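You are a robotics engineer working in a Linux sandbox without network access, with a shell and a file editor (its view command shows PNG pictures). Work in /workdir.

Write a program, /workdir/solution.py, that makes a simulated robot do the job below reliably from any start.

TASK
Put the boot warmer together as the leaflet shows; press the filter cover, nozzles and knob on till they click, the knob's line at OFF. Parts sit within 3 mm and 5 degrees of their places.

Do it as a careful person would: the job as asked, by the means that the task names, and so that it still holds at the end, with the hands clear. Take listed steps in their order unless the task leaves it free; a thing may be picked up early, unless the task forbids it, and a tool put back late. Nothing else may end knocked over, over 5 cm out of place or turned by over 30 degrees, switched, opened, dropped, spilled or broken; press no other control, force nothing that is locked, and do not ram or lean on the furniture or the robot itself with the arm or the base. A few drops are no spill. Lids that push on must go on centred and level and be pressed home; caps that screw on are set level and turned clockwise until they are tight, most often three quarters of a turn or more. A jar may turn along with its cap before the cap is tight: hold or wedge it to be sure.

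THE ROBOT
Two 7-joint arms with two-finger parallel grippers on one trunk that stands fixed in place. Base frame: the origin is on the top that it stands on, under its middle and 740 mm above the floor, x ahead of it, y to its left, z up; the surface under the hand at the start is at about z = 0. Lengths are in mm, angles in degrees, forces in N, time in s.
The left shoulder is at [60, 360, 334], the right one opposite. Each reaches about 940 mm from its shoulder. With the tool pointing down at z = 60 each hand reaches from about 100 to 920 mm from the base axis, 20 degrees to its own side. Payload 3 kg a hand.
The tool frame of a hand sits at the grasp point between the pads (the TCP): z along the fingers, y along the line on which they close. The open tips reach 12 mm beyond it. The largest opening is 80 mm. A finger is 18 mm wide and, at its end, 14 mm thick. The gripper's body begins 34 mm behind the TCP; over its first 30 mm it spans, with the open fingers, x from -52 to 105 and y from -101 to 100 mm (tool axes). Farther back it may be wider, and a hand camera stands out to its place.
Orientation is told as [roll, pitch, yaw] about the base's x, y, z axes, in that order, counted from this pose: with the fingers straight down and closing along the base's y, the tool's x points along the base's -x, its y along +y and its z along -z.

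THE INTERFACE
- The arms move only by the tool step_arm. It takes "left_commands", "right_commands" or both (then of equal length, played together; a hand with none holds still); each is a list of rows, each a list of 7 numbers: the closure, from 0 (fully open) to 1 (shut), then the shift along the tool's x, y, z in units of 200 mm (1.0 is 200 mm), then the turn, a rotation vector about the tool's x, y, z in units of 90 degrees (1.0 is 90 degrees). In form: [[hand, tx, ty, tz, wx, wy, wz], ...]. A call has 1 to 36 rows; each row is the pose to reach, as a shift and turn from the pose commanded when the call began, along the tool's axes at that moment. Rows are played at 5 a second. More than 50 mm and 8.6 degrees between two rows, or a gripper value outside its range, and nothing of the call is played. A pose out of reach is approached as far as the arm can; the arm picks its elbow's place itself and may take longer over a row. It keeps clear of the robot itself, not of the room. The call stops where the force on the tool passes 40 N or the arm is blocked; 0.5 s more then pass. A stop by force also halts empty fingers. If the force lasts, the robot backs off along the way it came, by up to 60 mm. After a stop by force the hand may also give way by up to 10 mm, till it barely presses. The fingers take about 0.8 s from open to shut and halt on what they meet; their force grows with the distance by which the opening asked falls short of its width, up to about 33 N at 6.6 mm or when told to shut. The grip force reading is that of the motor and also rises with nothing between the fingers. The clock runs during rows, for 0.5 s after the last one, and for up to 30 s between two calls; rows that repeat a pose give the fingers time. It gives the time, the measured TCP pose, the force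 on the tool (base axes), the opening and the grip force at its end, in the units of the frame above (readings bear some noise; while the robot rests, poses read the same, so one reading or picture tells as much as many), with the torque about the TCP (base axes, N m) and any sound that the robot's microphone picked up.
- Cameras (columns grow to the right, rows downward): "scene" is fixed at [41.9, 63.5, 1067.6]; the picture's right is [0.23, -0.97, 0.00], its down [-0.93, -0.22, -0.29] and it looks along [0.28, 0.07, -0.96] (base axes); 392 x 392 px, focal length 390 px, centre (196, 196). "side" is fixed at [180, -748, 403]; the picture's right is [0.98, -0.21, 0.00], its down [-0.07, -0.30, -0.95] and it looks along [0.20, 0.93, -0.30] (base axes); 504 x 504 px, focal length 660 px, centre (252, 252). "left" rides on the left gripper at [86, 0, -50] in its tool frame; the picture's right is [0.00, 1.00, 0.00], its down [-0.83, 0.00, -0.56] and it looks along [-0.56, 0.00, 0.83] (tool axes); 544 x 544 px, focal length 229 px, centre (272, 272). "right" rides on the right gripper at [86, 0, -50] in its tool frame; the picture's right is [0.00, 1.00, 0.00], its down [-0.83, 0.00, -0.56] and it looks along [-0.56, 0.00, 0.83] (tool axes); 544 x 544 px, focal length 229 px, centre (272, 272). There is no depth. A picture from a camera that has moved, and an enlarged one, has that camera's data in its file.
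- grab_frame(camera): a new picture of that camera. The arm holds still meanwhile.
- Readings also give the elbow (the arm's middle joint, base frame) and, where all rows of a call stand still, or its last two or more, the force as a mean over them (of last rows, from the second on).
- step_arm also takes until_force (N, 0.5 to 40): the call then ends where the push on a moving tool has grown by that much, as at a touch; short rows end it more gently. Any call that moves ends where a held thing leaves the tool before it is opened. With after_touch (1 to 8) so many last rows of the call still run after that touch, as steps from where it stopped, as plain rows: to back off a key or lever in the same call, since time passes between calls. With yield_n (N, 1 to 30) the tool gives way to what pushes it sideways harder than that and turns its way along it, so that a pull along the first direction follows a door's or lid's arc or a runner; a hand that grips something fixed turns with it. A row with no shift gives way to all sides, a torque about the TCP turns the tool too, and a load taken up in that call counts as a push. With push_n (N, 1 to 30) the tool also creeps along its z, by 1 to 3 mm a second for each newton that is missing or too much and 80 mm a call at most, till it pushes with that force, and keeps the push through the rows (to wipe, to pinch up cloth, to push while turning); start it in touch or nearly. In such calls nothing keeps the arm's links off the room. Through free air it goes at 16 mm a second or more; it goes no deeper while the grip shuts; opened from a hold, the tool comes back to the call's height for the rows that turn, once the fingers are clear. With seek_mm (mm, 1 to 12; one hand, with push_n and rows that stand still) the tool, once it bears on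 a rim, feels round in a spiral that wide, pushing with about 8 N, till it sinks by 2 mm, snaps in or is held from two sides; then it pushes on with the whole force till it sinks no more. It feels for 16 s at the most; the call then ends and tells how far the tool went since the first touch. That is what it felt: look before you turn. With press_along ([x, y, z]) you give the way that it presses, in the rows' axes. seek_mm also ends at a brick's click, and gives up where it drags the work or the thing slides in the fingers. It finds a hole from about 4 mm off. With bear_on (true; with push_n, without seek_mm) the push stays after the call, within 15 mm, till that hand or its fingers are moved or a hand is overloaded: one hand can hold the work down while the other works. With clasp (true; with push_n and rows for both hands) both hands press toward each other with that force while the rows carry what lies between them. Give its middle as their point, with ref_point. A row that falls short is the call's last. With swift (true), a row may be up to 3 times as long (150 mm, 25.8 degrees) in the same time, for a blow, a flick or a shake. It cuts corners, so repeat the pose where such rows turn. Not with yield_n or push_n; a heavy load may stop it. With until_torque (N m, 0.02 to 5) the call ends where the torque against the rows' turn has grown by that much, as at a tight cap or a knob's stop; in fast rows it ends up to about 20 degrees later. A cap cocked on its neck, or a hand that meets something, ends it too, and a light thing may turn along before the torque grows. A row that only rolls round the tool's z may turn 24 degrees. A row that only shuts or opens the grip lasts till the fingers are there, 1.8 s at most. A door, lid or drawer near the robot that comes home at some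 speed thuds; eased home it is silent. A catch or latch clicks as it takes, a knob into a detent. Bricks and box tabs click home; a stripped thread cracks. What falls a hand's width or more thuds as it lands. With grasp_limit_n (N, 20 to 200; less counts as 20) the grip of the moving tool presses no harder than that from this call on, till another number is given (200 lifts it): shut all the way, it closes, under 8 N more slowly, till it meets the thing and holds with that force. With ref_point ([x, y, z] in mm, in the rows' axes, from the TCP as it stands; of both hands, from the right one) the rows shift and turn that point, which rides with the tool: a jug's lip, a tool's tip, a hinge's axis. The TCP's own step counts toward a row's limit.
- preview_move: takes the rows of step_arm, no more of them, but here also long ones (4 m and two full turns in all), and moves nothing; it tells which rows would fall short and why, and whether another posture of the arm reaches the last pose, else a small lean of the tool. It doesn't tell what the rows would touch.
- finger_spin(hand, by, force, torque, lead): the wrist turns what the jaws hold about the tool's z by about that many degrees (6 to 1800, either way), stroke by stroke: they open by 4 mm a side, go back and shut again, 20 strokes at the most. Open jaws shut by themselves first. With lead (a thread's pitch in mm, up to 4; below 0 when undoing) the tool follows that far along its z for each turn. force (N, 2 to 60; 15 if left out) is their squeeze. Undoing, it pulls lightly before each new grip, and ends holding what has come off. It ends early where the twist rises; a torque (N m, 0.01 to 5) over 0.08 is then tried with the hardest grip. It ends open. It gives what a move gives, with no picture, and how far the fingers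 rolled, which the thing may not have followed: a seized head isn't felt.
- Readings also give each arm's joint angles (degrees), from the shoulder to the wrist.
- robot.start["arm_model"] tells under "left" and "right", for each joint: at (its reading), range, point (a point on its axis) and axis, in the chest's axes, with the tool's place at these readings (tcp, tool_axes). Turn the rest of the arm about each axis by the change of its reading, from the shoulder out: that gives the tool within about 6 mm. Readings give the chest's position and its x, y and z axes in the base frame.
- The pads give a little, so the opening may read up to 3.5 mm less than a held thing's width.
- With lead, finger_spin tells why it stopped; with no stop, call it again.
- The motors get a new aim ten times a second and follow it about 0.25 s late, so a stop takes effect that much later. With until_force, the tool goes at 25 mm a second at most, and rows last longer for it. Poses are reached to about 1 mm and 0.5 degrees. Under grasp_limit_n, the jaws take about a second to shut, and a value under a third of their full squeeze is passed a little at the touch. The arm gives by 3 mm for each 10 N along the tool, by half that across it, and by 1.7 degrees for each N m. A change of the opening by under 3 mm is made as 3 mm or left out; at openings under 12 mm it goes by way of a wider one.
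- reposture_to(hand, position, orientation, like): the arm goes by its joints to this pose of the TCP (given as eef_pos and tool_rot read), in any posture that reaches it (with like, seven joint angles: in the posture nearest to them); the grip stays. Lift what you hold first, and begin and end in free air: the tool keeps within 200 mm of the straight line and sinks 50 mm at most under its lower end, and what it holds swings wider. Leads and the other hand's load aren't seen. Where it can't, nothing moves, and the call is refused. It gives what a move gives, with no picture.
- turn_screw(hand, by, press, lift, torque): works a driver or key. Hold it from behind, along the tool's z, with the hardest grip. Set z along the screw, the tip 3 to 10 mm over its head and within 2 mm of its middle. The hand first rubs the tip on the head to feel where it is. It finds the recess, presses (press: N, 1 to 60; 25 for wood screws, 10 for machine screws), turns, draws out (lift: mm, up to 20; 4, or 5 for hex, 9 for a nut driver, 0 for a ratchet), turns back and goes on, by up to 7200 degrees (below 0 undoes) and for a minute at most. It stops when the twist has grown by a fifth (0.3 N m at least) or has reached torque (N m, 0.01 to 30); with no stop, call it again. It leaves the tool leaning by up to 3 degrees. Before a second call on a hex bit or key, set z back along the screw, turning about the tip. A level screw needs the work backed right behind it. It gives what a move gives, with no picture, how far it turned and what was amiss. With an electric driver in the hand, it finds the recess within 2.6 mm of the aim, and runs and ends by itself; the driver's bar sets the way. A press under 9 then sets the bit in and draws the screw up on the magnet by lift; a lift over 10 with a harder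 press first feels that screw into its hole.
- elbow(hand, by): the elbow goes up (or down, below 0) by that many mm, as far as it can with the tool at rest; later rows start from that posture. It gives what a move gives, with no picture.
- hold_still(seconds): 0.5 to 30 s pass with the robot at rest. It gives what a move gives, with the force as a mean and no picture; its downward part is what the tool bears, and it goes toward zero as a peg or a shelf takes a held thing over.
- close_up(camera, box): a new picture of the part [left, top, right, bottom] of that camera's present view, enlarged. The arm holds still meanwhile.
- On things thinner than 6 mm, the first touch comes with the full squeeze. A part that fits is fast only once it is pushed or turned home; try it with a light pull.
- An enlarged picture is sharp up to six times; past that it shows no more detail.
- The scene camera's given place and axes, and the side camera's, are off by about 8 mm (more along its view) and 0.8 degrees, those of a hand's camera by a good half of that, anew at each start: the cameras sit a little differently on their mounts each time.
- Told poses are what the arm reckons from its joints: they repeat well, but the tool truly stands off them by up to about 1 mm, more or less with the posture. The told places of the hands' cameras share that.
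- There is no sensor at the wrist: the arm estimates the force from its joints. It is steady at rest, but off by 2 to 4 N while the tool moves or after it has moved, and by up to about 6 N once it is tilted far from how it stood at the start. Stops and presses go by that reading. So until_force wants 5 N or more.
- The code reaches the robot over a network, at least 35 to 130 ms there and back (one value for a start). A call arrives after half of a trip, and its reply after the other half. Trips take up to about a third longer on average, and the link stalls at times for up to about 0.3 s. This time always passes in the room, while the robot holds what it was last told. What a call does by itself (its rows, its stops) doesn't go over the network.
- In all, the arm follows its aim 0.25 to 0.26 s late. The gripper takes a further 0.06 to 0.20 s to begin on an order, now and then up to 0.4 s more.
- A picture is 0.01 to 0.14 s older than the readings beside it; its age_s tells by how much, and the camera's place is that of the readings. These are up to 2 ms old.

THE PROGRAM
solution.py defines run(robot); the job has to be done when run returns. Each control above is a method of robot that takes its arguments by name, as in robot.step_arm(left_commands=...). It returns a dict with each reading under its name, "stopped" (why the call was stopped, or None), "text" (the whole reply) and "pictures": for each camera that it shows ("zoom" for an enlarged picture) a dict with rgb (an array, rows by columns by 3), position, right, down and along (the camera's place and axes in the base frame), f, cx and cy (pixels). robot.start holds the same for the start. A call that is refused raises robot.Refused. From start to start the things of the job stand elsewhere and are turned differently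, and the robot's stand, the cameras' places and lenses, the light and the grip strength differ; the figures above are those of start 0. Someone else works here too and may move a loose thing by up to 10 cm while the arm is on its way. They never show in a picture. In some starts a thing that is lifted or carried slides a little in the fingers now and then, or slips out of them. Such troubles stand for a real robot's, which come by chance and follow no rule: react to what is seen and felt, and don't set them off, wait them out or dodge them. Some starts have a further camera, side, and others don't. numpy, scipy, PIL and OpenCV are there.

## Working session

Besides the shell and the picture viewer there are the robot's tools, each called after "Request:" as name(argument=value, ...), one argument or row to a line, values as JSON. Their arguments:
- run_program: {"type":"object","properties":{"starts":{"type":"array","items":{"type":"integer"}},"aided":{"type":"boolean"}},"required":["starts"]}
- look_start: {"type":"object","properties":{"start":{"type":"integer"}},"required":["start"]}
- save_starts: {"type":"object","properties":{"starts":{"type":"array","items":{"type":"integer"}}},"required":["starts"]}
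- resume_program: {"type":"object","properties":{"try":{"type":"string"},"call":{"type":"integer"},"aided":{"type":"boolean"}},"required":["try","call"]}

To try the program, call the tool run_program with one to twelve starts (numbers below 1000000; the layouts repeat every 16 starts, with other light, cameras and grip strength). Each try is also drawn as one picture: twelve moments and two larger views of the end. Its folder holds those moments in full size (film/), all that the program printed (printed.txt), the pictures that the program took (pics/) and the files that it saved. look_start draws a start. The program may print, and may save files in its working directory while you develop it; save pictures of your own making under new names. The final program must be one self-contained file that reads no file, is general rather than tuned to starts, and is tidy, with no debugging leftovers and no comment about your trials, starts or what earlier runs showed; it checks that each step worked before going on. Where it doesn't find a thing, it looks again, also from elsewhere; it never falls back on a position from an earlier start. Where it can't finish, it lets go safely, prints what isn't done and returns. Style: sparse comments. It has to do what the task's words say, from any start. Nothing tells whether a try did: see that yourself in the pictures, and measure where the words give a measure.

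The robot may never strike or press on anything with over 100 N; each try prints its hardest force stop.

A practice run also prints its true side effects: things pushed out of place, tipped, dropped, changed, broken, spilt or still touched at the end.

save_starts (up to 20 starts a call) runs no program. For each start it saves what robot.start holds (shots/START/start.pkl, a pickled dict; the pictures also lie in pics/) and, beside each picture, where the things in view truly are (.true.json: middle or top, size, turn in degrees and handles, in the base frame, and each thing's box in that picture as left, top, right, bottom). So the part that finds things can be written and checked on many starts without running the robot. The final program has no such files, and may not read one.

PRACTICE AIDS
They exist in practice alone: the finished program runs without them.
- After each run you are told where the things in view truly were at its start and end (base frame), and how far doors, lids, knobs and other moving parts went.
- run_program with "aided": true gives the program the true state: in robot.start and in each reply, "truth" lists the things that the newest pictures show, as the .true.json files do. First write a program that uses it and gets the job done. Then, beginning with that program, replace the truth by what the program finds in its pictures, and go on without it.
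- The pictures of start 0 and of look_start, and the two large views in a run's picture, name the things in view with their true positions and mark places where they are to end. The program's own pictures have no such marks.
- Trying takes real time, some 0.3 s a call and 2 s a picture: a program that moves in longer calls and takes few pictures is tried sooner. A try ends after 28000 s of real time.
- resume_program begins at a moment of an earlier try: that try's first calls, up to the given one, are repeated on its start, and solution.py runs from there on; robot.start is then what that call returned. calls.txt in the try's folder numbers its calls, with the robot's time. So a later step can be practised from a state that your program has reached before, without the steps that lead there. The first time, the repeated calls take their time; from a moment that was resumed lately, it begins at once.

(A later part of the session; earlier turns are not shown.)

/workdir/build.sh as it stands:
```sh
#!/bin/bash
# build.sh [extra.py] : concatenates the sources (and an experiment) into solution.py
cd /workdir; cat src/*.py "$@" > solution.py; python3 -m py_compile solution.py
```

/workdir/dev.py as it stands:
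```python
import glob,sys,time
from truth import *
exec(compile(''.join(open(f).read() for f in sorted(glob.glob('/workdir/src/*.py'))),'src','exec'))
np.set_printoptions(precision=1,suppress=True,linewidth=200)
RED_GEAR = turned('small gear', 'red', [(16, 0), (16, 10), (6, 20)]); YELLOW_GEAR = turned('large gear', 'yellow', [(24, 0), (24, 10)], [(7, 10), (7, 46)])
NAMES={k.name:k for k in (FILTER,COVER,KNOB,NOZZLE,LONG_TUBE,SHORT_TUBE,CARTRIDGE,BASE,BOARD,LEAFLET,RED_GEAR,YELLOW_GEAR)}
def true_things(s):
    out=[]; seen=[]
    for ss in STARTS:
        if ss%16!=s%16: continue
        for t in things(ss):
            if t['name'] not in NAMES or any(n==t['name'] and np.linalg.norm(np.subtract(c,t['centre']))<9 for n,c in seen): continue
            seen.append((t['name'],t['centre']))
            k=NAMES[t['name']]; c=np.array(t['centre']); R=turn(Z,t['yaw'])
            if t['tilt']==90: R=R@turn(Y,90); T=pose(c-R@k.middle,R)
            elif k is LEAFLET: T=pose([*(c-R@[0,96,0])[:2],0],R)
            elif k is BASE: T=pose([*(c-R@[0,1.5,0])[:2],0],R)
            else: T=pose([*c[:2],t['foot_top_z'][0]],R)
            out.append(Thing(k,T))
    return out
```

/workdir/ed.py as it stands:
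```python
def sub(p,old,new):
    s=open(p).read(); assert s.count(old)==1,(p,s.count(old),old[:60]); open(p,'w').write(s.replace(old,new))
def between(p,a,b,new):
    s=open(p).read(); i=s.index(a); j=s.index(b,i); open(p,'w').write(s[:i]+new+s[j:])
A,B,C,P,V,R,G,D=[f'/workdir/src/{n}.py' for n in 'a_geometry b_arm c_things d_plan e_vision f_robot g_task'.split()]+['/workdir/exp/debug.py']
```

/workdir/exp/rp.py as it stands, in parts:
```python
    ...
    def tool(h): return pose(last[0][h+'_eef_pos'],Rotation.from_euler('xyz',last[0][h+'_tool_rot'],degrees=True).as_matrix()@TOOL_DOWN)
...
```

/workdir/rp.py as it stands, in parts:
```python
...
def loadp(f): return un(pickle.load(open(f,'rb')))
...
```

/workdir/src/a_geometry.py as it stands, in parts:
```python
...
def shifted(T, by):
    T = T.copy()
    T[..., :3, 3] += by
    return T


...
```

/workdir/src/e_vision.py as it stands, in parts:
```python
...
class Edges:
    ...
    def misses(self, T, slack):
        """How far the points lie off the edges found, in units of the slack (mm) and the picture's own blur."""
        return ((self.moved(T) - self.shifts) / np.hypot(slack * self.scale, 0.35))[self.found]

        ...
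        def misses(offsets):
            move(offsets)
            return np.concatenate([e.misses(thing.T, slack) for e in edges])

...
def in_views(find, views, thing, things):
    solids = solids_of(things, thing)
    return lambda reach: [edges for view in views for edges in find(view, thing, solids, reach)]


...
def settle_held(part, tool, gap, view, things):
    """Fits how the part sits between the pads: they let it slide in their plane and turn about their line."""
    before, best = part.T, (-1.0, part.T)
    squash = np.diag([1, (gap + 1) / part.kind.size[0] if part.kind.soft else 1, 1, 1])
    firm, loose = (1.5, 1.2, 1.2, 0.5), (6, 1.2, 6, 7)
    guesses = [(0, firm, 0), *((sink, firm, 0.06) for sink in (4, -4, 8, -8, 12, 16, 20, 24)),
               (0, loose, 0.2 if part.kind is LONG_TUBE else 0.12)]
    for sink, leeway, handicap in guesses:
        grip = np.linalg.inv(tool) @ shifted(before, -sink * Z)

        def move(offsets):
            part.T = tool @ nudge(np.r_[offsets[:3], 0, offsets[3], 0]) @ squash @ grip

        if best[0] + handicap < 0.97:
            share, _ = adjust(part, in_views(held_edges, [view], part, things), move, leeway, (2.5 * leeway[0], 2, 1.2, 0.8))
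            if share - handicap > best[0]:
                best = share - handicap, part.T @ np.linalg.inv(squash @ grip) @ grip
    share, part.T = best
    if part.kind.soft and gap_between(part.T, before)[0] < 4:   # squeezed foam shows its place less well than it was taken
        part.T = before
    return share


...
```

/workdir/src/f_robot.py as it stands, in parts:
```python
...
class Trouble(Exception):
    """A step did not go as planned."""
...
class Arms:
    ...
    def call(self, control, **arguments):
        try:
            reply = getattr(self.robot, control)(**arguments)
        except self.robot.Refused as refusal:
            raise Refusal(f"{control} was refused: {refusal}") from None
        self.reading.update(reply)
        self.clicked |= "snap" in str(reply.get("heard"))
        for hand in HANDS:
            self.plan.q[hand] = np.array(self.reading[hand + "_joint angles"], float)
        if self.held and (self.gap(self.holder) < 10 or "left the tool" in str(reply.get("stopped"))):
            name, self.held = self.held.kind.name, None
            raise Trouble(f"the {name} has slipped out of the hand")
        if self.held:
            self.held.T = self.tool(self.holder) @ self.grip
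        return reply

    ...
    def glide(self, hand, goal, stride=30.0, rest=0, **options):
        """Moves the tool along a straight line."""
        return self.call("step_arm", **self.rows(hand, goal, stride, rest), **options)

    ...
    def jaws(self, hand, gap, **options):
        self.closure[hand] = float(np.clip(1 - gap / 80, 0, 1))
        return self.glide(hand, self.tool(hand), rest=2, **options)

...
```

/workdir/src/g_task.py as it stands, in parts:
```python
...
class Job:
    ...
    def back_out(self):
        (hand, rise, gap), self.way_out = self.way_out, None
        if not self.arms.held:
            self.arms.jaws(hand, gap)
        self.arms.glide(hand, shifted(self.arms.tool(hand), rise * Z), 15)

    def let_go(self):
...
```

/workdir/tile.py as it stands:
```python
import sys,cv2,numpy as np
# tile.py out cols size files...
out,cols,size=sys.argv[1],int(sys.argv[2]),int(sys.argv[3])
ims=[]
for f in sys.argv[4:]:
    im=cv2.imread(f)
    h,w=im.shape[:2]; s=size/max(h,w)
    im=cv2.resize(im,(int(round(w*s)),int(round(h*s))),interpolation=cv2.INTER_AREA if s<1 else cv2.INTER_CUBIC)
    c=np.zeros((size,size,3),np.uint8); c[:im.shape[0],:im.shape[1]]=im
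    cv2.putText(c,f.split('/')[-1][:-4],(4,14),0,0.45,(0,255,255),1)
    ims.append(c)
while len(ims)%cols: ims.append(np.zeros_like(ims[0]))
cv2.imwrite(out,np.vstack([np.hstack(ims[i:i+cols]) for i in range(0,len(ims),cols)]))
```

```bash
cd /workdir && python3 - <<'E'
from ed import *
sub(G,'''        (hand, rise, gap), self.way_out = self.way_out, None
        if not self.arms.held:
            self.arms.jaws(hand, gap)
        self.arms.glide(hand, shifted(self.arms.tool(hand), rise * Z), 15)
''','''        hand, rise, gap = self.way_out
        if not self.arms.held:
            self.arms.jaws(hand, gap)
        self.arms.glide(hand, shifted(self.arms.tool(hand), rise * Z), 15, 1)
        self.way_out = None
''')
sub(R,'''            name, self.held = self.held.kind.name, None
            raise Trouble(f"the {name} has slipped out of the hand")
''','''            lost, self.held = self.held, None
            lost.T = shifted(lost.T, -lost.T[2, 3] * Z)
            raise Trouble(f"the {lost.kind.name} has slipped out of the hand")
''')
E
cat > /tmp/e2.py <<'E'
import sys; sys.path.insert(0,'/workdir')
from rp import *
outs=[]
for i,f in enumerate(sys.argv[1:]):
    name,part,(tool,gap,view,things),k=loadp(f); T0=part.T
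    settle_held(part,tool,gap,view,things); T1=part.T
    for j,T in enumerate((T0,T1)):
        part.T=T
        im=np.ascontiguousarray(np.clip(255*(view.rgb/255)**0.55,0,255).astype(np.uint8))
        for e in in_views(held_edges,[view],part,things)(0.8):
            m=np.zeros(len(e.points),bool); m[e.found]=abs(e.misses(part.T,.22))<2.2
            for u,g,fo in zip(e.pixels,m,e.found): cv2.circle(im,tuple(((u-.5)*16).astype(int).tolist()),24,(0,255,0) if g else (255,0,0) if fo else (0,120,255),-1,cv2.LINE_AA,4)
        cv2.imwrite(f'/tmp/h{i}{j}.jpg',im[...,::-1]); outs.append(f'/tmp/h{i}{j}.jpg')
import os; os.system('python3 /workdir/tile.py /tmp/a.png 2 440 '+' '.join(outs))
E
python3 /tmp/e2.py runs/033_start4/v304_settle_held_tube.pkl runs/033_start29/v732_settle_held_nozz.pkl; grep -B8 -A4 "@304 settle_held" runs/033_start4/debug.txt | cut -c1-150; grep -B6 -A6 "@732 settle_held" runs/033_start29/debug.txt | cut -c1-150
```

```text
    @291 settle short tube -> [239.2 437.8   0. ] by [ 0.4 -0.1  0. ] [0. 0. 0.] [0.68, 123.0]
    @292 settle long tube -> [165.1 438.6   0. ] by [-1.  -0.4  0. ] [0. 0. 0.] [0.92, 236.0]
  #293 t425.9 step l  [166.6 440.1 187.3] F [-0.2 -2.1 -0.5] gap 46.2 0.0   
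  #294 t428.5 step l {'until_force': 10} [167.7 440.2 142.1] F [-1.5  0.5  0.2] gap 46.2 0.0   
  #295 t430.1 step l {'grasp_limit_n': 200} [167.6 440.2 142.1] F [-1.6  0.6  0.2] gap 30.9 31.1   
  #296 t431.9 step l  [167.7 440.6 197.3] F [-0.6 -2.  -4. ] gap 30.9 31.2   
    @297 settle_held long tube -> [165.2 439.1  55.7] by [-0.4  0.5  0.5] [ 0.1 -0.1 -0. ] 0.91
  #303 t441.9 step l  [412.9 275.  247. ] F [-0.4  0.5  2. ] gap 30.9 30.9   
    @304 settle_held long tube -> [412.7 277.7 105.2] by [ 0.8 -0.6 -0.2] [-0.1 -0.  -0. ] 0.71
    @305 settle_base warmer base -> [369.5 235.2   0. ] by [-0.1  1.5  0. ] [0.  0.  0.3] [0.66, 439.0]
  #306 t443.9 step l  [411.7 277.6 237.2] F [ 0.7 -1.4  1.5] gap 30.9 30.3   
    @308 settle_held long tube -> [411.4 280.2  95.4] by [-0.1 -0.1 -0. ] [-0. -0. -0.] 0.78
    @308 settle_base warmer base -> [369.6 235.6   0. ] by [0.  0.3 0. ] [0. 0. 0.] [0.67, 457.0]
  #721 t1069.0 step l  [ 409.4 -114.    79.4] F [ 4.3 -0.7 -0.8] gap 42.8 33.5   
    @722 settle_held nozzle -> [ 409.1 -109.7   54.3] by [-0.3  1.2 -0.7] [ 0. -0.  0.] 0.89
  #727 t1077.6 step l  [454.2 219.3 267.4] F [-0.1 -3.6 -1.1] gap 42.8 34.0   
    @728 settle_held nozzle -> [449.3 218.  242.6] by [-0.7 -0.6  0.3] [-0.  0.  0.] 0.95
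    @729 settle_base warmer base -> [386.2  90.6   0. ] by [-0.9 -1.7  0. ] [0.  0.  0.2] [0.66, 508.0]
  #730 t1079.6 step l  [453.5 218.7 255.6] F [-0.5 -4.  -0.2] gap 42.8 33.6   
    @732 settle_held nozzle -> [448.7 217.  230.6] by [ 0.1 -0.3 -0.2] [-0.  0. -0.] 0.88
    @732 settle long tube -> [448.6 217.4  62. ] by [0. 0. 0.] [0. 0. 0.] [0.0, 0.0]
  #733 t1081.3 step l  [453.6 219.1 251.4] F [-0.1 -4.6 -0.9] gap 42.8 33.9   
  #734 t1083.2 step l {'until_force': 8} [453.8 219.2 238.6] F [ 0.6 -4.  -1.6] gap 42.8 33.7 touch  
  #735 t1085.6 step l {'push_n': 29} [455.7 218.9 232.3] F [-2.5 -1.1 29.5] gap 42.8 33.9  HEARD snap 
  #736 t1087.5 step l  [455.5 219.  232.4] F [ 0.4 -2.7 -1.4] gap 57.8 0.1   
  #737 t1088.8 step l  [452.7 219.2 256.6] F [ 1.2 -3.7 -2.2] gap 57.8 0.1   
```

View /tmp/a.png

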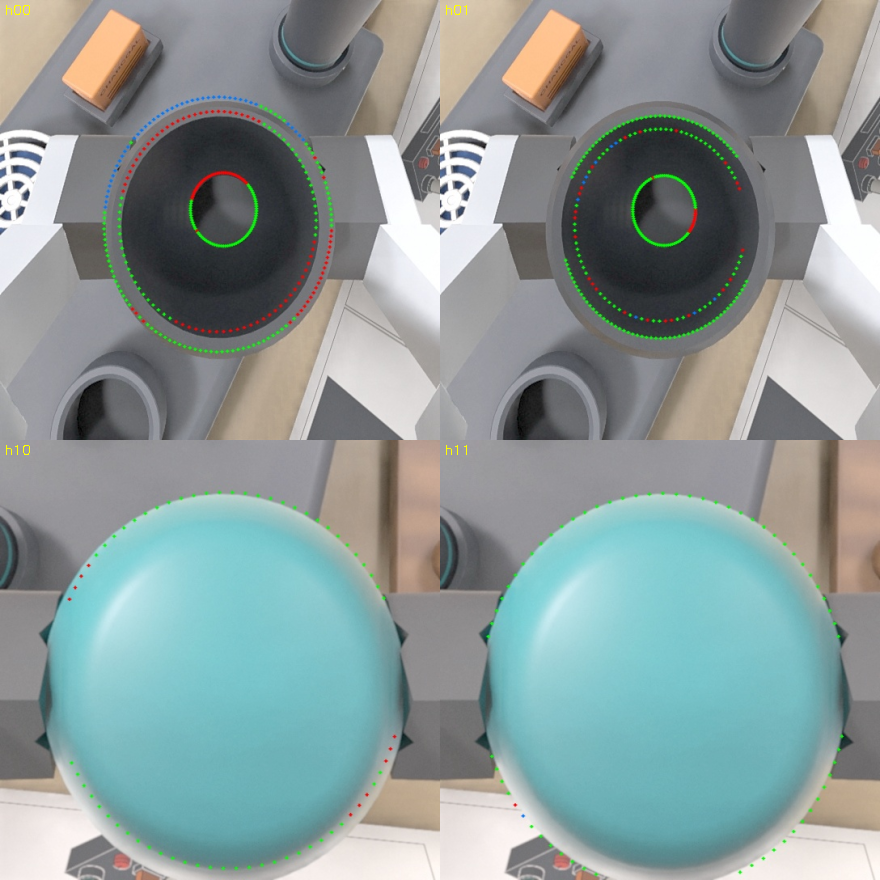

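```bash
cd /workdir && python3 - <<'E'
from ed import *
sub(V,"(sink, firm, 0.06) for sink","(sink, firm, 0.04 + 0.008 * abs(sink)) for sink")
E
./build.sh exp/debug.py
```

```text
(no output)
```

Request:
run_program(
  starts=[31,32,33,34,35,36,38,39],
)

```text
start 31: the program ran to its end; ended at 1012 s after 665 calls; force stops 0; side effects: none; picture: runs/034_start31/film.png
truly, at the start (base frame, mm): warmer base middle [371.0, 132.0, 43.0], turned -86.0 degrees; long tube middle [217.0, 370.0, 80.0], turned -118.0 degrees; long tube middle [205.0, 134.0, 80.0], turned -79.0 degrees; short tube middle [480.0, 458.0, 50.0], turned 123.0 degrees; short tube middle [226.0, 485.0, 50.0], turned 10.0 degrees; charcoal cartridge middle [568.0, 340.0, 21.0], turned 23.0 degrees; charcoal cartridge middle [164.0, 63.0, 21.0], turned -95.0 degrees; air filter middle [116.0, 146.0, 12.0], turned 53.0 degrees; nozzle middle [292.0, -145.0, 21.0], turned 120.0 degrees; nozzle middle [294.0, -254.0, 21.0], turned -170.0 degrees; nozzle middle [412.0, -113.0, 21.0], turned 127.0 degrees; nozzle middle [436.0, -230.0, 21.0], turned -55.0 degrees; filter cover middle [219.0, -16.0, 14.0], turned -125.0 degrees; timer knob middle [137.0, -70.0, 10.0], turned 172.0 degrees; leaflet middle [610.0, 78.0, 133.0], turned -91.0 degrees; peg board middle [378.0, 380.0, 18.0], turned -90.0 degrees
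truly, at the end (base frame, mm): warmer base middle [371.0, 132.0, 43.0], turned -86.0 degrees; long tube middle [408.0, 180.0, 142.0], turned 141.0 degrees; long tube middle [402.0, 270.0, 142.0], turned -60.0 degrees; short tube middle [415.0, 90.0, 112.0], turned 67.0 degrees; short tube middle [421.0, 0.0, 112.0], turned -61.0 degrees; charcoal cartridge middle [335.0, 58.0, 83.0], turned -86.0 degrees; charcoal cartridge middle [325.0, 201.0, 83.0], turned -85.0 degrees; air filter middle [329.0, 129.0, 74.0], turned 19.0 degrees; nozzle middle [415.0, 90.0, 169.0], turned 124.0 degrees; nozzle middle [421.0, 0.0, 169.0], turned -136.0 degrees; nozzle middle [402.0, 270.0, 229.0], turned 161.0 degrees; nozzle middle [408.0, 180.0, 229.0], turned -20.0 degrees; filter cover middle [330.0, 129.0, 76.0], turned -151.0 degrees; timer knob middle [339.0, -2.0, 73.0], turned -87.0 degrees

start 32: the program ran to its end; ended at 611 s after 433 calls; force stops 0; side effects: none; picture: runs/034_start32/film.png
truly, at the start (base frame, mm): warmer base middle [362.0, 135.0, 43.0], turned -88.0 degrees; long tube middle [215.0, 473.0, 80.0], turned -73.0 degrees; long tube middle [380.0, 480.0, 80.0], turned -34.0 degrees; short tube middle [467.0, 420.0, 50.0], turned -5.0 degrees; short tube middle [485.0, 74.0, 50.0], turned 74.0 degrees; charcoal cartridge middle [233.0, 304.0, 21.0], turned 122.0 degrees; charcoal cartridge middle [275.0, 390.0, 21.0], turned -83.0 degrees; air filter middle [169.0, 231.0, 12.0], turned 66.0 degrees; nozzle middle [355.0, -102.0, 21.0], turned 13.0 degrees; nozzle middle [339.0, -199.0, 21.0], turned 8.0 degrees; nozzle middle [429.0, -97.0, 21.0], turned -107.0 degrees; nozzle middle [460.0, -220.0, 21.0],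 turned 50.0 degrees; filter cover middle [188.0, 94.0, 14.0], turned 146.0 degrees; timer knob middle [282.0, -69.0, 10.0], turned -32.0 degrees; leaflet middle [617.0, 115.0, 133.0], turned -90.0 degrees; peg board middle [378.0, 380.0, 18.0], turned -90.0 degrees
truly, at the end (base frame, mm): warmer base middle [362.0, 134.0, 43.0], turned -88.0 degrees; long tube middle [401.0, 181.0, 142.0], turned -131.0 degrees; long tube middle [398.0, 271.0, 142.0], turned -92.0 degrees; short tube middle [407.0, 0.0, 112.0], turned -63.0 degrees; short tube middle [404.0, 90.0, 112.0], turned 166.0 degrees; charcoal cartridge middle [323.0, 60.0, 83.0], turned 92.0 degrees; charcoal cartridge middle [319.0, 205.0, 83.0], turned -88.0 degrees; air filter middle [321.0, 132.0, 74.0], turned 29.0 degrees; nozzle middle [398.0, 271.0, 229.0], turned 75.0 degrees; nozzle middle [407.0, 0.0, 169.0], turned 25.0 degrees; nozzle middle [401.0, 181.0, 229.0], turned -90.0 degrees; nozzle middle [404.0, 90.0, 169.0], turned 51.0 degrees; filter cover middle [321.0, 133.0, 76.0], turned 163.0 degrees; timer knob middle [325.0, 1.0, 73.0], turned -89.0 degrees

start 33: the program ran to its end; ended at 837 s after 571 calls; force stops 0; side effects: none; picture: runs/034_start33/film.png
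truly, at the start (base frame, mm): warmer base middle [360.0, 115.0, 43.0], turned -90.0 degrees; long tube middle [272.0, 324.0, 80.0], turned -13.0 degrees; long tube middle [481.0, 304.0, 80.0], turned 168.0 degrees; short tube middle [379.0, 412.0, 66.0], turned -72.0 degrees; short tube middle [205.0, 487.0, 50.0], turned -143.0 degrees; charcoal cartridge middle [198.0, 390.0, 21.0], turned 131.0 degrees; charcoal cartridge middle [183.0, 137.0, 21.0], turned 87.0 degrees; air filter middle [118.0, -72.0, 12.0], turned 73.0 degrees; nozzle middle [325.0, -112.0, 21.0], turned -95.0 degrees; nozzle middle [376.0, -192.0, 21.0], turned 12.0 degrees; nozzle middle [455.0, -124.0, 21.0], turned 165.0 degrees; nozzle middle [489.0, -208.0, 21.0], turned -115.0 degrees; filter cover middle [225.0, -58.0, 14.0], turned -85.0 degrees; timer knob middle [247.0, -145.0, 10.0], turned -57.0 degrees; peg board middle [378.0, 387.0, 18.0], turned -88.0 degrees; leaflet middle [625.0, 110.0, 133.0], turned -90.0 degrees
truly, at the end (base frame, mm): warmer base middle [360.0, 115.0, 43.0], turned -90.0 degrees; long tube middle [400.0, 160.0, 142.0], turned -18.0 degrees; long tube middle [400.0, 250.0, 142.0], turned 153.0 degrees; short tube middle [400.0, 70.0, 112.0], turned -117.0 degrees; short tube middle [400.0, -20.0, 112.0], turned -158.0 degrees; charcoal cartridge middle [319.0, 43.0, 83.0], turned -90.0 degrees; charcoal cartridge middle [318.0, 186.0, 83.0], turned 90.0 degrees; air filter middle [317.0, 115.0, 74.0], turned 144.0 degrees; nozzle middle [400.0, 250.0, 229.0], turned -35.0 degrees; nozzle middle [400.0, 70.0, 169.0], turned 57.0 degrees; nozzle middle [400.0, 160.0, 229.0], turned 165.0 degrees; nozzle middle [400.0, -20.0, 169.0], turned -145.0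 degrees; filter cover middle [318.0, 115.0, 76.0], turned 20.0 degrees; timer knob middle [318.0, -17.0, 73.0], turned -92.0 degrees

start 34: the program ran to its end; ended at 719 s after 496 calls; force stops 0; side effects: none; picture: runs/034_start34/film.png
truly, at the start (base frame, mm): warmer base middle [359.0, 215.0, 43.0], turned -90.0 degrees; long tube middle [478.0, 468.0, 80.0], turned -31.0 degrees; long tube middle [277.0, 420.0, 80.0], turned -14.0 degrees; short tube middle [479.0, 279.0, 50.0], turned -77.0 degrees; short tube middle [184.0, 357.0, 50.0], turned 84.0 degrees; charcoal cartridge middle [208.0, 452.0, 21.0], turned 48.0 degrees; charcoal cartridge middle [547.0, 500.0, 21.0], turned -6.0 degrees; air filter middle [88.0, 101.0, 12.0], turned -6.0 degrees; nozzle middle [293.0, -6.0, 21.0], turned -153.0 degrees; nozzle middle [339.0, -107.0, 21.0], turned -94.0 degrees; nozzle middle [475.0, -31.0, 21.0], turned 148.0 degrees; nozzle middle [504.0, -130.0, 21.0], turned -45.0 degrees; filter cover middle [164.0, 224.0, 14.0], turned -177.0 degrees; timer knob middle [242.0, -81.0, 10.0], turned 125.0 degrees; leaflet middle [624.0, 208.0, 133.0], turned -90.0 degrees; peg board middle [378.0, 480.0, 18.0], turned -90.0 degrees
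truly, at the end (base frame, mm): warmer base middle [359.0, 215.0, 43.0], turned -90.0 degrees; long tube middle [400.0, 350.0, 142.0], turned -31.0 degrees; long tube middle [400.0, 260.0, 142.0], turned 1.0 degrees; short tube middle [400.0, 170.0, 112.0], turned -107.0 degrees; short tube middle [400.0, 80.0, 112.0], turned 55.0 degrees; charcoal cartridge middle [318.0, 143.0, 83.0], turned -90.0 degrees; charcoal cartridge middle [317.0, 287.0, 83.0], turned -90.0 degrees; air filter middle [317.0, 215.0, 74.0], turned 17.0 degrees; nozzle middle [400.0, 350.0, 229.0], turned -108.0 degrees; nozzle middle [400.0, 80.0, 169.0], turned -79.0 degrees; nozzle middle [400.0, 260.0, 229.0], turned 134.0 degrees; nozzle middle [400.0, 170.0, 169.0], turned -44.0 degrees; filter cover middle [318.0, 215.0, 76.0], turned 153.0 degrees; timer knob middle [318.0, 83.0, 72.0], turned -91.0 degrees

start 35: the program ran to its end; ended at 684 s after 493 calls; force stops 0; side effects: none; picture: runs/034_start35/film.png
truly, at the start (base frame, mm): warmer base middle [328.0, 132.0, 43.0], turned -91.0 degrees; long tube middle [181.0, 377.0, 80.0], turned 56.0 degrees; long tube middle [254.0, 335.0, 80.0], turned -124.0 degrees; short tube middle [342.0, 489.0, 50.0], turned 127.0 degrees; short tube middle [132.0, 211.0, 50.0], turned 145.0 degrees; charcoal cartridge middle [164.0, 452.0, 21.0], turned 43.0 degrees; charcoal cartridge middle [456.0, 255.0, 21.0], turned -136.0 degrees; air filter middle [157.0, 114.0, 12.0], turned -87.0 degrees; nozzle middle [363.0, -141.0, 21.0], turned -65.0 degrees; nozzle middle [217.0, -211.0, 21.0], turned -65.0 degrees; nozzle middle [476.0, -140.0, 21.0], turned 162.0 degrees; nozzle middle [375.0, -246.0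, 21.0], turned -168.0 degrees; filter cover middle [164.0, -28.0, 14.0], turned 155.0 degrees; timer knob middle [290.0, -90.0, 10.0], turned 82.0 degrees; leaflet middle [617.0, 115.0, 133.0], turned -90.0 degrees; peg board middle [378.0, 380.0, 18.0], turned -90.0 degrees
truly, at the end (base frame, mm): warmer base middle [328.0, 132.0, 43.0], turned -91.0 degrees; long tube middle [369.0, 177.0, 142.0], turned 9.0 degrees; long tube middle [370.0, 267.0, 142.0], turned -125.0 degrees; short tube middle [368.0, 87.0, 112.0], turned 82.0 degrees; short tube middle [367.0, -3.0, 112.0], turned 100.0 degrees; charcoal cartridge middle [286.0, 60.0, 83.0], turned -90.0 degrees; charcoal cartridge middle [287.0, 204.0, 83.0], turned 90.0 degrees; air filter middle [287.0, 132.0, 74.0], turned -62.0 degrees; nozzle middle [368.0, 87.0, 169.0], turned -66.0 degrees; nozzle middle [369.0, 177.0, 229.0], turned 39.0 degrees; nozzle middle [367.0, -3.0, 169.0], turned 177.0 degrees; nozzle middle [370.0, 267.0, 229.0], turned -64.0 degrees; filter cover middle [287.0, 132.0, 76.0], turned 170.0 degrees; timer knob middle [285.0, 0.0, 73.0], turned -91.0 degrees

start 36: the program ran to its end; ended at 734 s after 499 calls; force stops 0; side effects: none; picture: runs/034_start36/film.png
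truly, at the start (base frame, mm): warmer base middle [371.0, 233.0, 43.0], turned -91.0 degrees; long tube middle [167.0, 440.0, 80.0], turned 10.0 degrees; long tube middle [352.0, 582.0, 80.0], turned 124.0 degrees; short tube middle [244.0, 377.0, 50.0], turned -100.0 degrees; short tube middle [240.0, 439.0, 50.0], turned -67.0 degrees; charcoal cartridge middle [530.0, 552.0, 21.0], turned -110.0 degrees; charcoal cartridge middle [253.0, 516.0, 21.0], turned -158.0 degrees; air filter middle [183.0, 247.0, 12.0], turned 27.0 degrees; nozzle middle [324.0, 1.0, 21.0], turned 81.0 degrees; nozzle middle [297.0, -110.0, 21.0], turned 78.0 degrees; nozzle middle [407.0, 5.0, 21.0], turned 36.0 degrees; nozzle middle [496.0, -109.0, 21.0], turned -96.0 degrees; filter cover middle [166.0, 159.0, 14.0], turned 17.0 degrees; timer knob middle [150.0, 65.0, 10.0], turned 161.0 degrees; peg board middle [378.0, 480.0, 18.0], turned -90.0 degrees; leaflet middle [584.0, 273.0, 133.0], turned -87.0 degrees
truly, at the end (base frame, mm): warmer base middle [371.0, 233.0, 43.0], turned -91.0 degrees; long tube middle [412.0, 278.0, 142.0], turned -95.0 degrees; long tube middle [413.0, 368.0, 142.0], turned 93.0 degrees; short tube middle [411.0, 188.0, 112.0], turned -101.0 degrees; short tube middle [410.0, 98.0, 112.0], turned -53.0 degrees; charcoal cartridge middle [331.0, 307.0, 83.0], turned 89.0 degrees; charcoal cartridge middle [329.0, 162.0, 83.0], turned 89.0 degrees; air filter middle [330.0, 234.0, 74.0], turned 12.0 degrees; nozzle middle [412.0, 278.0, 229.0], turned 81.0 degrees; nozzle middle [411.0, 188.0, 169.0], turned 91.0 degrees; nozzle middle [413.0, 368.0, 229.0], turned -10.0 degrees; nozzle middle [410.0, 98.0, 169.0], turned -52.0 degrees;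 filter cover middle [330.0, 234.0, 76.0], turned 15.0 degrees; timer knob middle [328.0, 102.0, 73.0], turned -90.0 degrees

start 38: the program ran to its end; ended at 666 s after 439 calls; force stops 1, the hardest at 40 N; side effects: none; picture: runs/034_start38/film.png
truly, at the start (base frame, mm): warmer base middle [351.0, 396.0, 43.0], turned -88.0 degrees; long tube middle [485.0, 451.0, 80.0], turned -66.0 degrees; long tube middle [199.0, 416.0, 80.0], turned -144.0 degrees; short tube middle [441.0, 763.0, 50.0], turned 175.0 degrees; short tube middle [407.0, 647.0, 50.0], turned 13.0 degrees; charcoal cartridge middle [212.0, 700.0, 21.0], turned 80.0 degrees; charcoal cartridge middle [197.0, 592.0, 21.0], turned 24.0 degrees; air filter middle [104.0, 577.0, 12.0], turned -1.0 degrees; nozzle middle [226.0, 182.0, 21.0], turned -117.0 degrees; nozzle middle [339.0, 52.0, 21.0], turned 51.0 degrees; nozzle middle [376.0, 175.0, 21.0], turned -95.0 degrees; nozzle middle [536.0, 108.0, 21.0], turned 42.0 degrees; filter cover middle [125.0, 220.0, 14.0], turned 85.0 degrees; timer knob middle [207.0, 83.0, 10.0], turned 178.0 degrees; small gear middle [358.0, -23.0, 10.0], turned -79.0 degrees; large gear middle [408.0, -97.0, 23.0], turned -76.0 degrees
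truly, at the end (base frame, mm): warmer base middle [351.0, 396.0, 43.0], turned -88.0 degrees; long tube middle [485.0, 451.0, 80.0], turned -66.0 degrees; long tube middle [199.0, 416.0, 80.0], turned -144.0 degrees; short tube middle [441.0, 763.0, 50.0], turned 175.0 degrees; short tube middle [407.0, 647.0, 50.0], turned 13.0 degrees; charcoal cartridge middle [212.0, 700.0, 21.0], turned 80.0 degrees; charcoal cartridge middle [197.0, 592.0, 21.0], turned 24.0 degrees; air filter middle [309.0, 394.0, 74.0], turned -97.0 degrees; nozzle middle [226.0, 182.0, 21.0], turned -117.0 degrees; nozzle middle [339.0, 52.0, 21.0], turned 51.0 degrees; nozzle middle [376.0, 175.0, 21.0], turned -95.0 degrees; nozzle middle [536.0, 108.0, 21.0], turned 42.0 degrees; filter cover middle [125.0, 220.0, 14.0], turned 85.0 degrees; timer knob middle [207.0, 83.0, 10.0], turned 178.0 degrees
stopped: no air filter can be found and reached
not fitted: air filter, filter cover, charcoal cartridge, charcoal cartridge, timer knob, long tube, long tube, short tube, short tube, nozzle, nozzle, nozzle, nozzle

start 39: the program ran to its end; ended at 1142 s after 832 calls; force stops 0; side effects: none; picture: runs/034_start39/film.png
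truly, at the start (base frame, mm): warmer base middle [359.0, 115.0, 43.0], turned -90.0 degrees; long tube middle [325.0, 379.0, 32.0], turned -93.0 degrees; long tube middle [481.0, 47.0, 80.0], turned 112.0 degrees; short tube middle [155.0, 254.0, 50.0], turned 163.0 degrees; short tube middle [503.0, 448.0, 50.0], turned 48.0 degrees; charcoal cartridge middle [251.0, 422.0, 21.0], turned 68.0 degrees; charcoal cartridge middle [481.0, 205.0, 21.0], turned 110.0 degrees; air filter middle [206.0, 148.0, 12.0], turned -108.0 degrees; nozzle middle [278.0, -92.0, 21.0], turned -99.0 degrees; nozzle middle [152.0, -147.0, 21.0], turned -163.0 degrees; nozzle middle [466.0, -98.0, 21.0], turned -20.0 degrees; nozzle middle [352.0, -188.0, 21.0], turned -170.0 degrees; filter cover middle [144.0, 12.0, 14.0], turned -115.0 degrees; timer knob middle [68.0, 57.0, 10.0], turned 73.0 degrees; peg board middle [378.0, 380.0, 18.0], turned -90.0 degrees; leaflet middle [621.0, 125.0, 133.0], turned -90.0 degrees
truly, at the end (base frame, mm): warmer base middle [359.0, 115.0, 43.0], turned -90.0 degrees; long tube middle [468.0, 100.0, 57.0], turned -56.0 degrees; long tube middle [400.0, 250.0, 142.0], turned 127.0 degrees; short tube middle [155.0, 254.0, 50.0], turned 163.0 degrees; short tube middle [503.0, 448.0, 50.0], turned 48.0 degrees; charcoal cartridge middle [318.0, 44.0, 83.0], turned -90.0 degrees; charcoal cartridge middle [318.0, 187.0, 83.0], turned 91.0 degrees; air filter middle [318.0, 115.0, 74.0], turned -99.0 degrees; nozzle middle [278.0, -92.0, 21.0], turned -99.0 degrees; nozzle middle [152.0, -147.0, 21.0], turned -163.0 degrees; nozzle middle [466.0, -98.0, 21.0], turned -20.0 degrees; nozzle middle [352.0, -188.0, 21.0], turned -170.0 degrees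; filter cover middle [318.0, 115.0, 76.0], turned -85.0 degrees; timer knob middle [318.0, -17.0, 73.0], turned -92.0 degrees
stopped: no long tube can be found and reached
not fitted: long tube, short tube, short tube, nozzle, nozzle, nozzle, nozzle
```

```bash
cd /workdir && cat > tr.sh <<'E'
#!/bin/bash
# tr.sh RUN : troubles of a run
grep -H "TROUBLE\|STOP" runs/$1_*/debug.txt | grep -v "sank and bears\|left the tool" | sed "s/runs.$1_start//; s/.debug.txt//" | cut -c1-150; grep -h LINE runs/$1_*/debug.txt | tr -d '\n' | sed 's/ *LINE//g'; echo
E
cat > show.sh <<'E'
#!/bin/bash
# show.sh RUN_startN pattern before after [width]
awk -v p="$2" -v b=$3 -v a=$4 '{L[NR]=$0} index($0,p)&&!f{f=NR} END{for(i=f-b;i<=f+a;i++)print L[i]}' runs/$1/debug.txt | sed 's/  */ /g' | cut -c1-${5:-160}; echo
E
chmod +x tr.sh show.sh; ./tr.sh 034; ./show.sh 034_start38 TROUBLE 22 8 200
```

```text
31:TROUBLE #59 no clear way for the right arm
31:TROUBLE #112 no clear way for the right arm
31:TROUBLE #165 no clear way for the right arm
31:TROUBLE #218 no clear way for the right arm
33:TROUBLE #159 the long tube has slipped out of the hand
38:  #103 t164.4 step l  [315.1 394.2  91.1] F [-2.   1.1 -0.4] gap 53.5 0.1 STOP stopped in row 1 (left hand): the force on the tool passed its limit
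38:TROUBLE #111 the air filter does not go home
38:TROUBLE #176 no air filter can be found and reached
38:TROUBLE #241 no air filter can be found and reached
38:TROUBLE #306 no air filter can be found and reached
38:TROUBLE #371 no air filter can be found and reached
38:TROUBLE #436 no air filter can be found and reached
39:TROUBLE #178 the charcoal cartridge has slipped out of the hand
39:TROUBLE #388 the long tube does not sit in its place
39:TROUBLE #473 no long tube can be found and reached
39:TROUBLE #555 no long tube can be found and reached
39:TROUBLE #642 no long tube can be found and reached
39:TROUBLE #726 no long tube can be found and reached
39:TROUBLE #827 no long tube can be found and reached
 0.2 0.2 1.7 0.2 0.2 1.0
 #87 t146.2 step l [102.5 580.1 81.3] F [-0.7 0.7 -3.6] gap 23.5 18.3 
 @88 settle_held air filter -> [103.4 576.7 54.8] by [0. 0. 0.] [0. 0. 0.] 1.0
 #92 t153.3 step l [312.3 394.5 122.2] F [-1.3 -0.9 -1.4] gap 23.5 18.6 
 @93 settle_held air filter -> [304.7 394. 96.8] by [-4.2 -0.3 1.1] [-0. 0.2 -0. ] 1.0
 @94 settle_base warmer base -> [347.5 395.9 0. ] by [-0.8 0.5 0. ] [0. 0. 0.] [0.63, 371.0]
 #95 t155.2 step l [314.3 395.2 110.4] F [-0.8 -0.5 0.7] gap 23.5 18.0 
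 @97 settle_held air filter -> [306.7 394.7 85. ] by [0. 0. 0.] [0. 0. 0.] 0.98
 @97 settle_base warmer base -> [347.2 395.7 0. ] by [-0.3 -0.2 0. ] [ 0. 0. -0.] [0.76, 311.0]
 #98 t157.1 step l [315.8 394.5 105.8] F [-0.1 -0.4 1.9] gap 23.5 18.4 
 #99 t158.3 step l [314.2 395.2 104.1] F [-1.9 -1.5 1. ] gap 23.5 18.1 
 #100 t160.2 step l {'until_force': 8} [315.1 394.2 91.3] F [-1.4 0.7 1.8] gap 23.5 18.1 touch 
 #101 t162.6 step l {'push_n': 15} [315.3 394.3 91.2] F [-5.4 0.2 16. ] gap 23.5 18.5 
 @102 settle_held air filter -> [307.6 393.9 65.8] by [0. 0. 0.] [0. 0. 0.] 1.0
 #103 t164.4 step l [315.1 394.2 91.1] F [-2. 1.1 -0.4] gap 53.5 0.1 STOP stopped in row 1 (left hand): the force on the tool passed its limit at 40 N (the readings are from after the 
 #104 t165.8 step l [315.3 394.3 125.3] F [-1.2 0.2 -0.3] gap 58.5 0.1 
 stays air filter [-0.1 -0.4 1.8] [1.0, 48.0] in hand 3.8
 #106 t169.8 step l [315.4 394.3 125.1] F [-1.2 0.6 -0.4] gap 6.5 0.0 
 #107 t171.0 step l [305.8 394.2 114.3] F [1. 0.1 0.7] gap 6.5 0.0 
 #108 t173.3 step l {'until_force': 8} [306.1 393.9 99. ] F [ 1.4 -1.6 1.4] gap 6.5 0.2 touch 
 #109 t175.7 step l {'push_n': 12} [305.4 394.5 92.1] F [-3.3 -1.6 6.9] gap 6.8 0.9 
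 #110 t176.9 step l [305.4 394.5 92.3] F [-3.3 -1.4 7.3] gap 6.8 0.2 
 #111 t178.1 step l [304.9 394.3 118.8] F [0.5 0.4 0.4] gap 6.5 0.0 
TROUBLE #111 the air filter does not go home
PRINT the air filter does not go home; looking again
 @176 settle timer knob -> [206.3 82.8 0. ] by [ 0.7 -0. 0. ] [0. 0. 0.] [0.76, 70.0]
 @176 knob_line timer knob -> [206.3 82.8 0. ] by [0. 0. 0.] [ 0. 0. 178.6] 1.0
 confirm timer knob [206.3 82.8 10. ] 1.6 True
STOCK #176 base(348,395,43) leaf(592,414,132) boar(326,671,8) nozz(338,51,21) nozz(375,175,21) nozz(225,181,21) nozz(536,107,21) cart(211,700,21) cart(197,592,21) knob(206,83,10) long(485,451,80) long
TROUBLE #176 no air filter can be found and reached
PRINT no air filter can be found and reached; looking again
 @241 settle timer knob -> [206.1 82.8 0. ] by [ 0.7 -0. 0. ] [0. 0. 0.] [0.79, 70.0]
```

```bash
cd /workdir && ./show.sh 034_start39 "TROUBLE #388" 27 0 190; grep "STOCK\|^==" runs/034_start39/debug.txt | cut -c1-330 | head -14; ./show.sh 034_start31 "TROUBLE #59" 2 0 250;  grep "^==" runs/034_start31/debug.txt | head -8 | cut -c1-150
```

```text
 #348 t484.1 step r [399.9 249.5 205.9] F [-0.2 0.5 1. ] gap 45.6 0.0 
 #349 t485.4 step r [399.3 248.7 245.3] F [ 1. 0.7 -1.7] gap 45.6 0.1 
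 stays long tube [ 0.8 0.5 -0.4] [0.93, 227.0] in hand -0.1
== #350 long tube long tube [324.5 372.8 32. ] FIT left tilt 90 z 141 cost 24 0 s
 #357 t498.7 step l [117.8 311.7 863.3] F [-0.1 0.7 -0.2] gap 44.5 0.1 
 #363 t507.7 step l [384.8 375.9 90.3] F [ 0.8 0.2 -0.3] gap 44.5 0.0 
 @364 settle_base warmer base -> [357.2 111.9 0. ] by [-0.3 -2.6 0. ] [0. 0. 0.7] [0.61, 36.0]
 @364 settle long tube -> [245. 367.5 32. ] by [ 0.3 -1.3 0. ] [0. 0. 0.1] [0.82, 273.0]
 @364 settle short tube -> [503.3 448.1 0. ] by [ 0.9 -0.7 0. ] [0. 0. 0.] [0.96, 25.0]
 @365 settle long tube -> [244.7 367.9 32. ] by [ 0. -1. 0.] [ 0. 0. -0.1] [0.89, 273.0]
 #366 t509.1 step l [385.5 374.5 79.7] F [-0.6 0.2 0.4] gap 44.5 0.2 
 #367 t511.6 step l {'until_force': 10} [385.2 374.9 34.9] F [-0.7 -0.2 0.2] gap 44.5 0.1 
 #368 t513.2 step l {'grasp_limit_n': 200} [386.1 375. 34.9] F [-1.1 1.5 0.4] gap 30.8 26.1 
 #369 t514.7 step l [385.2 374.6 90. ] F [-0.8 -0.3 -1.7] gap 31.2 26.0 
 @370 settle_held long tube -> [241.5 367.1 88.2] by [-2.2 -0.5 1.1] [ 0. -0.2 -0. ] 0.56
 #377 t527.7 step l [399.7 158.1 249.8] F [-2.7 3.4 1.2] gap 31.2 26.3 
 @378 settle_held long tube -> [398.2 160.5 107.9] by [-1.3 1.6 2. ] [ 0.5 0.3 -0. ] 0.58
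 @379 settle_base warmer base -> [355.5 118.5 0. ] by [-1.9 3.9 0. ] [ 0. 0. -0.9] [0.93, 165.0]
 #380 t530.0 step l [398.6 160.8 237. ] F [-2.8 3.1 2.9] gap 31.2 26.1 
 @382 settle_held long tube -> [397.3 163.3 95.5] by [0. 0.3 0.4] [ 0.2 0.1 -0. ] 0.57
 @382 settle_base warmer base -> [355.6 119.1 0. ] by [0. 0.6 0. ] [ 0. 0. -0.] [0.92, 197.0]
 #383 t532.3 step l [398.7 161.8 231.6] F [-2.7 3.6 2.2] gap 31.2 26.1 
 #384 t535.3 step l {'until_force': 8} [399.5 161. 199.2] F [-2.7 2.2 5.3] gap 31.2 26.5 
 @385 settle_held long tube -> [398.5 164.3 57.8] by [-0.6 0.3 0.1] [0.3 0.2 0. ] 0.64
 #386 t537.4 step l [399.6 161.2 198.7] F [-3. 4. 2.] gap 46.0 0.1 
 #387 t538.8 step l [399.5 161.7 242.2] F [-2.7 3.8 0.2] gap 46.0 0.1 
 stays long tube [ 0. -0.2 -2.3] [0.2, 194.0] in hand -4.2
TROUBLE #388 the long tube does not sit in its place

STOCK #67 base(357,115,43) leaf(597,125,132) boar(377,380,8) nozz(351,-188,21) nozz(151,-147,21) nozz(277,-91,21) nozz(465,-98,21) filt(205,148,12) cart(480,205,21) cart(251,421,21) knob(68,57,10) long(481,47,80) long~(325,379,32) cove(143,12,14) shor(154,254,50) shor(502,449,50)
== #67 air filter air filter [205.5 148.3  12. ] FIT right tilt 0 z 28 cost 9 5 s
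== #98 filter cover filter cover [142.8  12.5  14. ] FIT left tilt 0 z 21 cost 6 2 s
== #128 charcoal cartridge charcoal cartridge [480.4 205.3  21. ] FIT right tilt 15 z 35 cost 17 4 s
== #159 charcoal cartridge charcoal cartridge [250.5 421.4  21. ] FIT left tilt 45 z 42 cost 21 3 s
STOCK #240 base(357,115,43) leaf(597,125,132) boar(377,380,8) nozz(151,-147,21) nozz(351,-188,21) nozz(277,-92,21) nozz(465,-98,21) cart(286,454,21) knob(67,57,10) long(481,47,80) long~(325,373,32) shor(502,449,50) shor(154,254,50)
== #240 charcoal cartridge charcoal cartridge [286.  454.4  21. ] FIT left tilt 30 z 43 cost 15 3 s
== #267 timer knob timer knob [67.  56.9 10. ] ASIDE [140. 100.   0.] left tilt 37.5 z 22 cost 20 5 s
== #285 timer knob timer knob [140.  100.2  10. ] FIT right tilt 0 z 17 cost 7 3 s
== #324 long tube long tube [480.6  47.1  80. ] FIT right tilt 0 z 144 cost 1 2 s
== #350 long tube long tube [324.5 372.8  32. ] FIT left tilt 90 z 141 cost 24 0 s
STOCK #473 base(357,115,43) leaf(597,125,132) boar(378,380,8) nozz(151,-147,21) nozz(351,-188,21) nozz(465,-99,21) nozz(277,-92,21) shor(502,448,50) shor(154,254,50)
STOCK #555 base(357,115,43) leaf(597,125,132) boar(378,380,8) nozz(151,-147,21) nozz(351,-188,21) nozz(465,-98,21) nozz(277,-92,21) shor(502,449,50) shor(154,254,50)
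STOCK #642 base(357,115,43) leaf(597,125,132) boar(378,380,8) nozz(151,-147,21) nozz(351,-188,21) nozz(465,-98,21) nozz(277,-92,21) shor(502,449,50) shor(154,254,50)
== #58 air filter air filter [116. 146.6 12. ] FIT right tilt 0 z 28 cost 15 4 s
 #59 t95.2 step r [201.3 -69.9 303.6] F [ 0.7 0.8 -0.5] gap 59.2 0.2 
TROUBLE #59 no clear way for the right arm

== #58 air filter air filter [116.  146.6  12. ] FIT right tilt 0 z 28 cost 15 4 s
== #111 air filter air filter [116.2 146.5  12. ] FIT right tilt 0 z 28 cost 15 4 s
== #164 air filter air filter [116.1 146.6  12. ] FIT right tilt 0 z 28 cost 15 3 s
== #217 air filter air filter [116.1 146.6  12. ] FIT right tilt 0 z 28 cost 15 3 s
== #271 air filter air filter [116.  146.6  12. ] FIT right tilt 0 z 28 cost 15 3 s
== #306 filter cover filter cover [218.3 -16.1  14. ] FIT right tilt 0 z 21 cost 4 0 s
== #332 charcoal cartridge charcoal cartridge [164.1  64.1  21. ] FIT right tilt 0 z 44 cost 13 1 s
== #364 charcoal cartridge charcoal cartridge [568.4 340.1  21. ] FIT left tilt -15 z 35 cost 20 1 s
```

```bash
cd /workdir && ls runs/034_start39/pics | sed -n '/^38[0-9]/p' | tr '\n' ' '; python3 tile.py /tmp/a.png 3 420 runs/034_start39/v370_settle_held_tube.jpg runs/034_start39/v378_settle_held_tube.jpg runs/034_start39/v379_settle_base_base.jpg runs/034_start39/v382_settle_held_tube.jpg runs/034_start39/v385_settle_held_tube.jpg $(ls runs/034_start39/pics/38[5-9]*.png | tail -1)
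```

```text
380_right.json 380_right.png 382_zoom.json 382_zoom.png 383_right.json 383_right.png 387_zoom.json 387_zoom.png 
```

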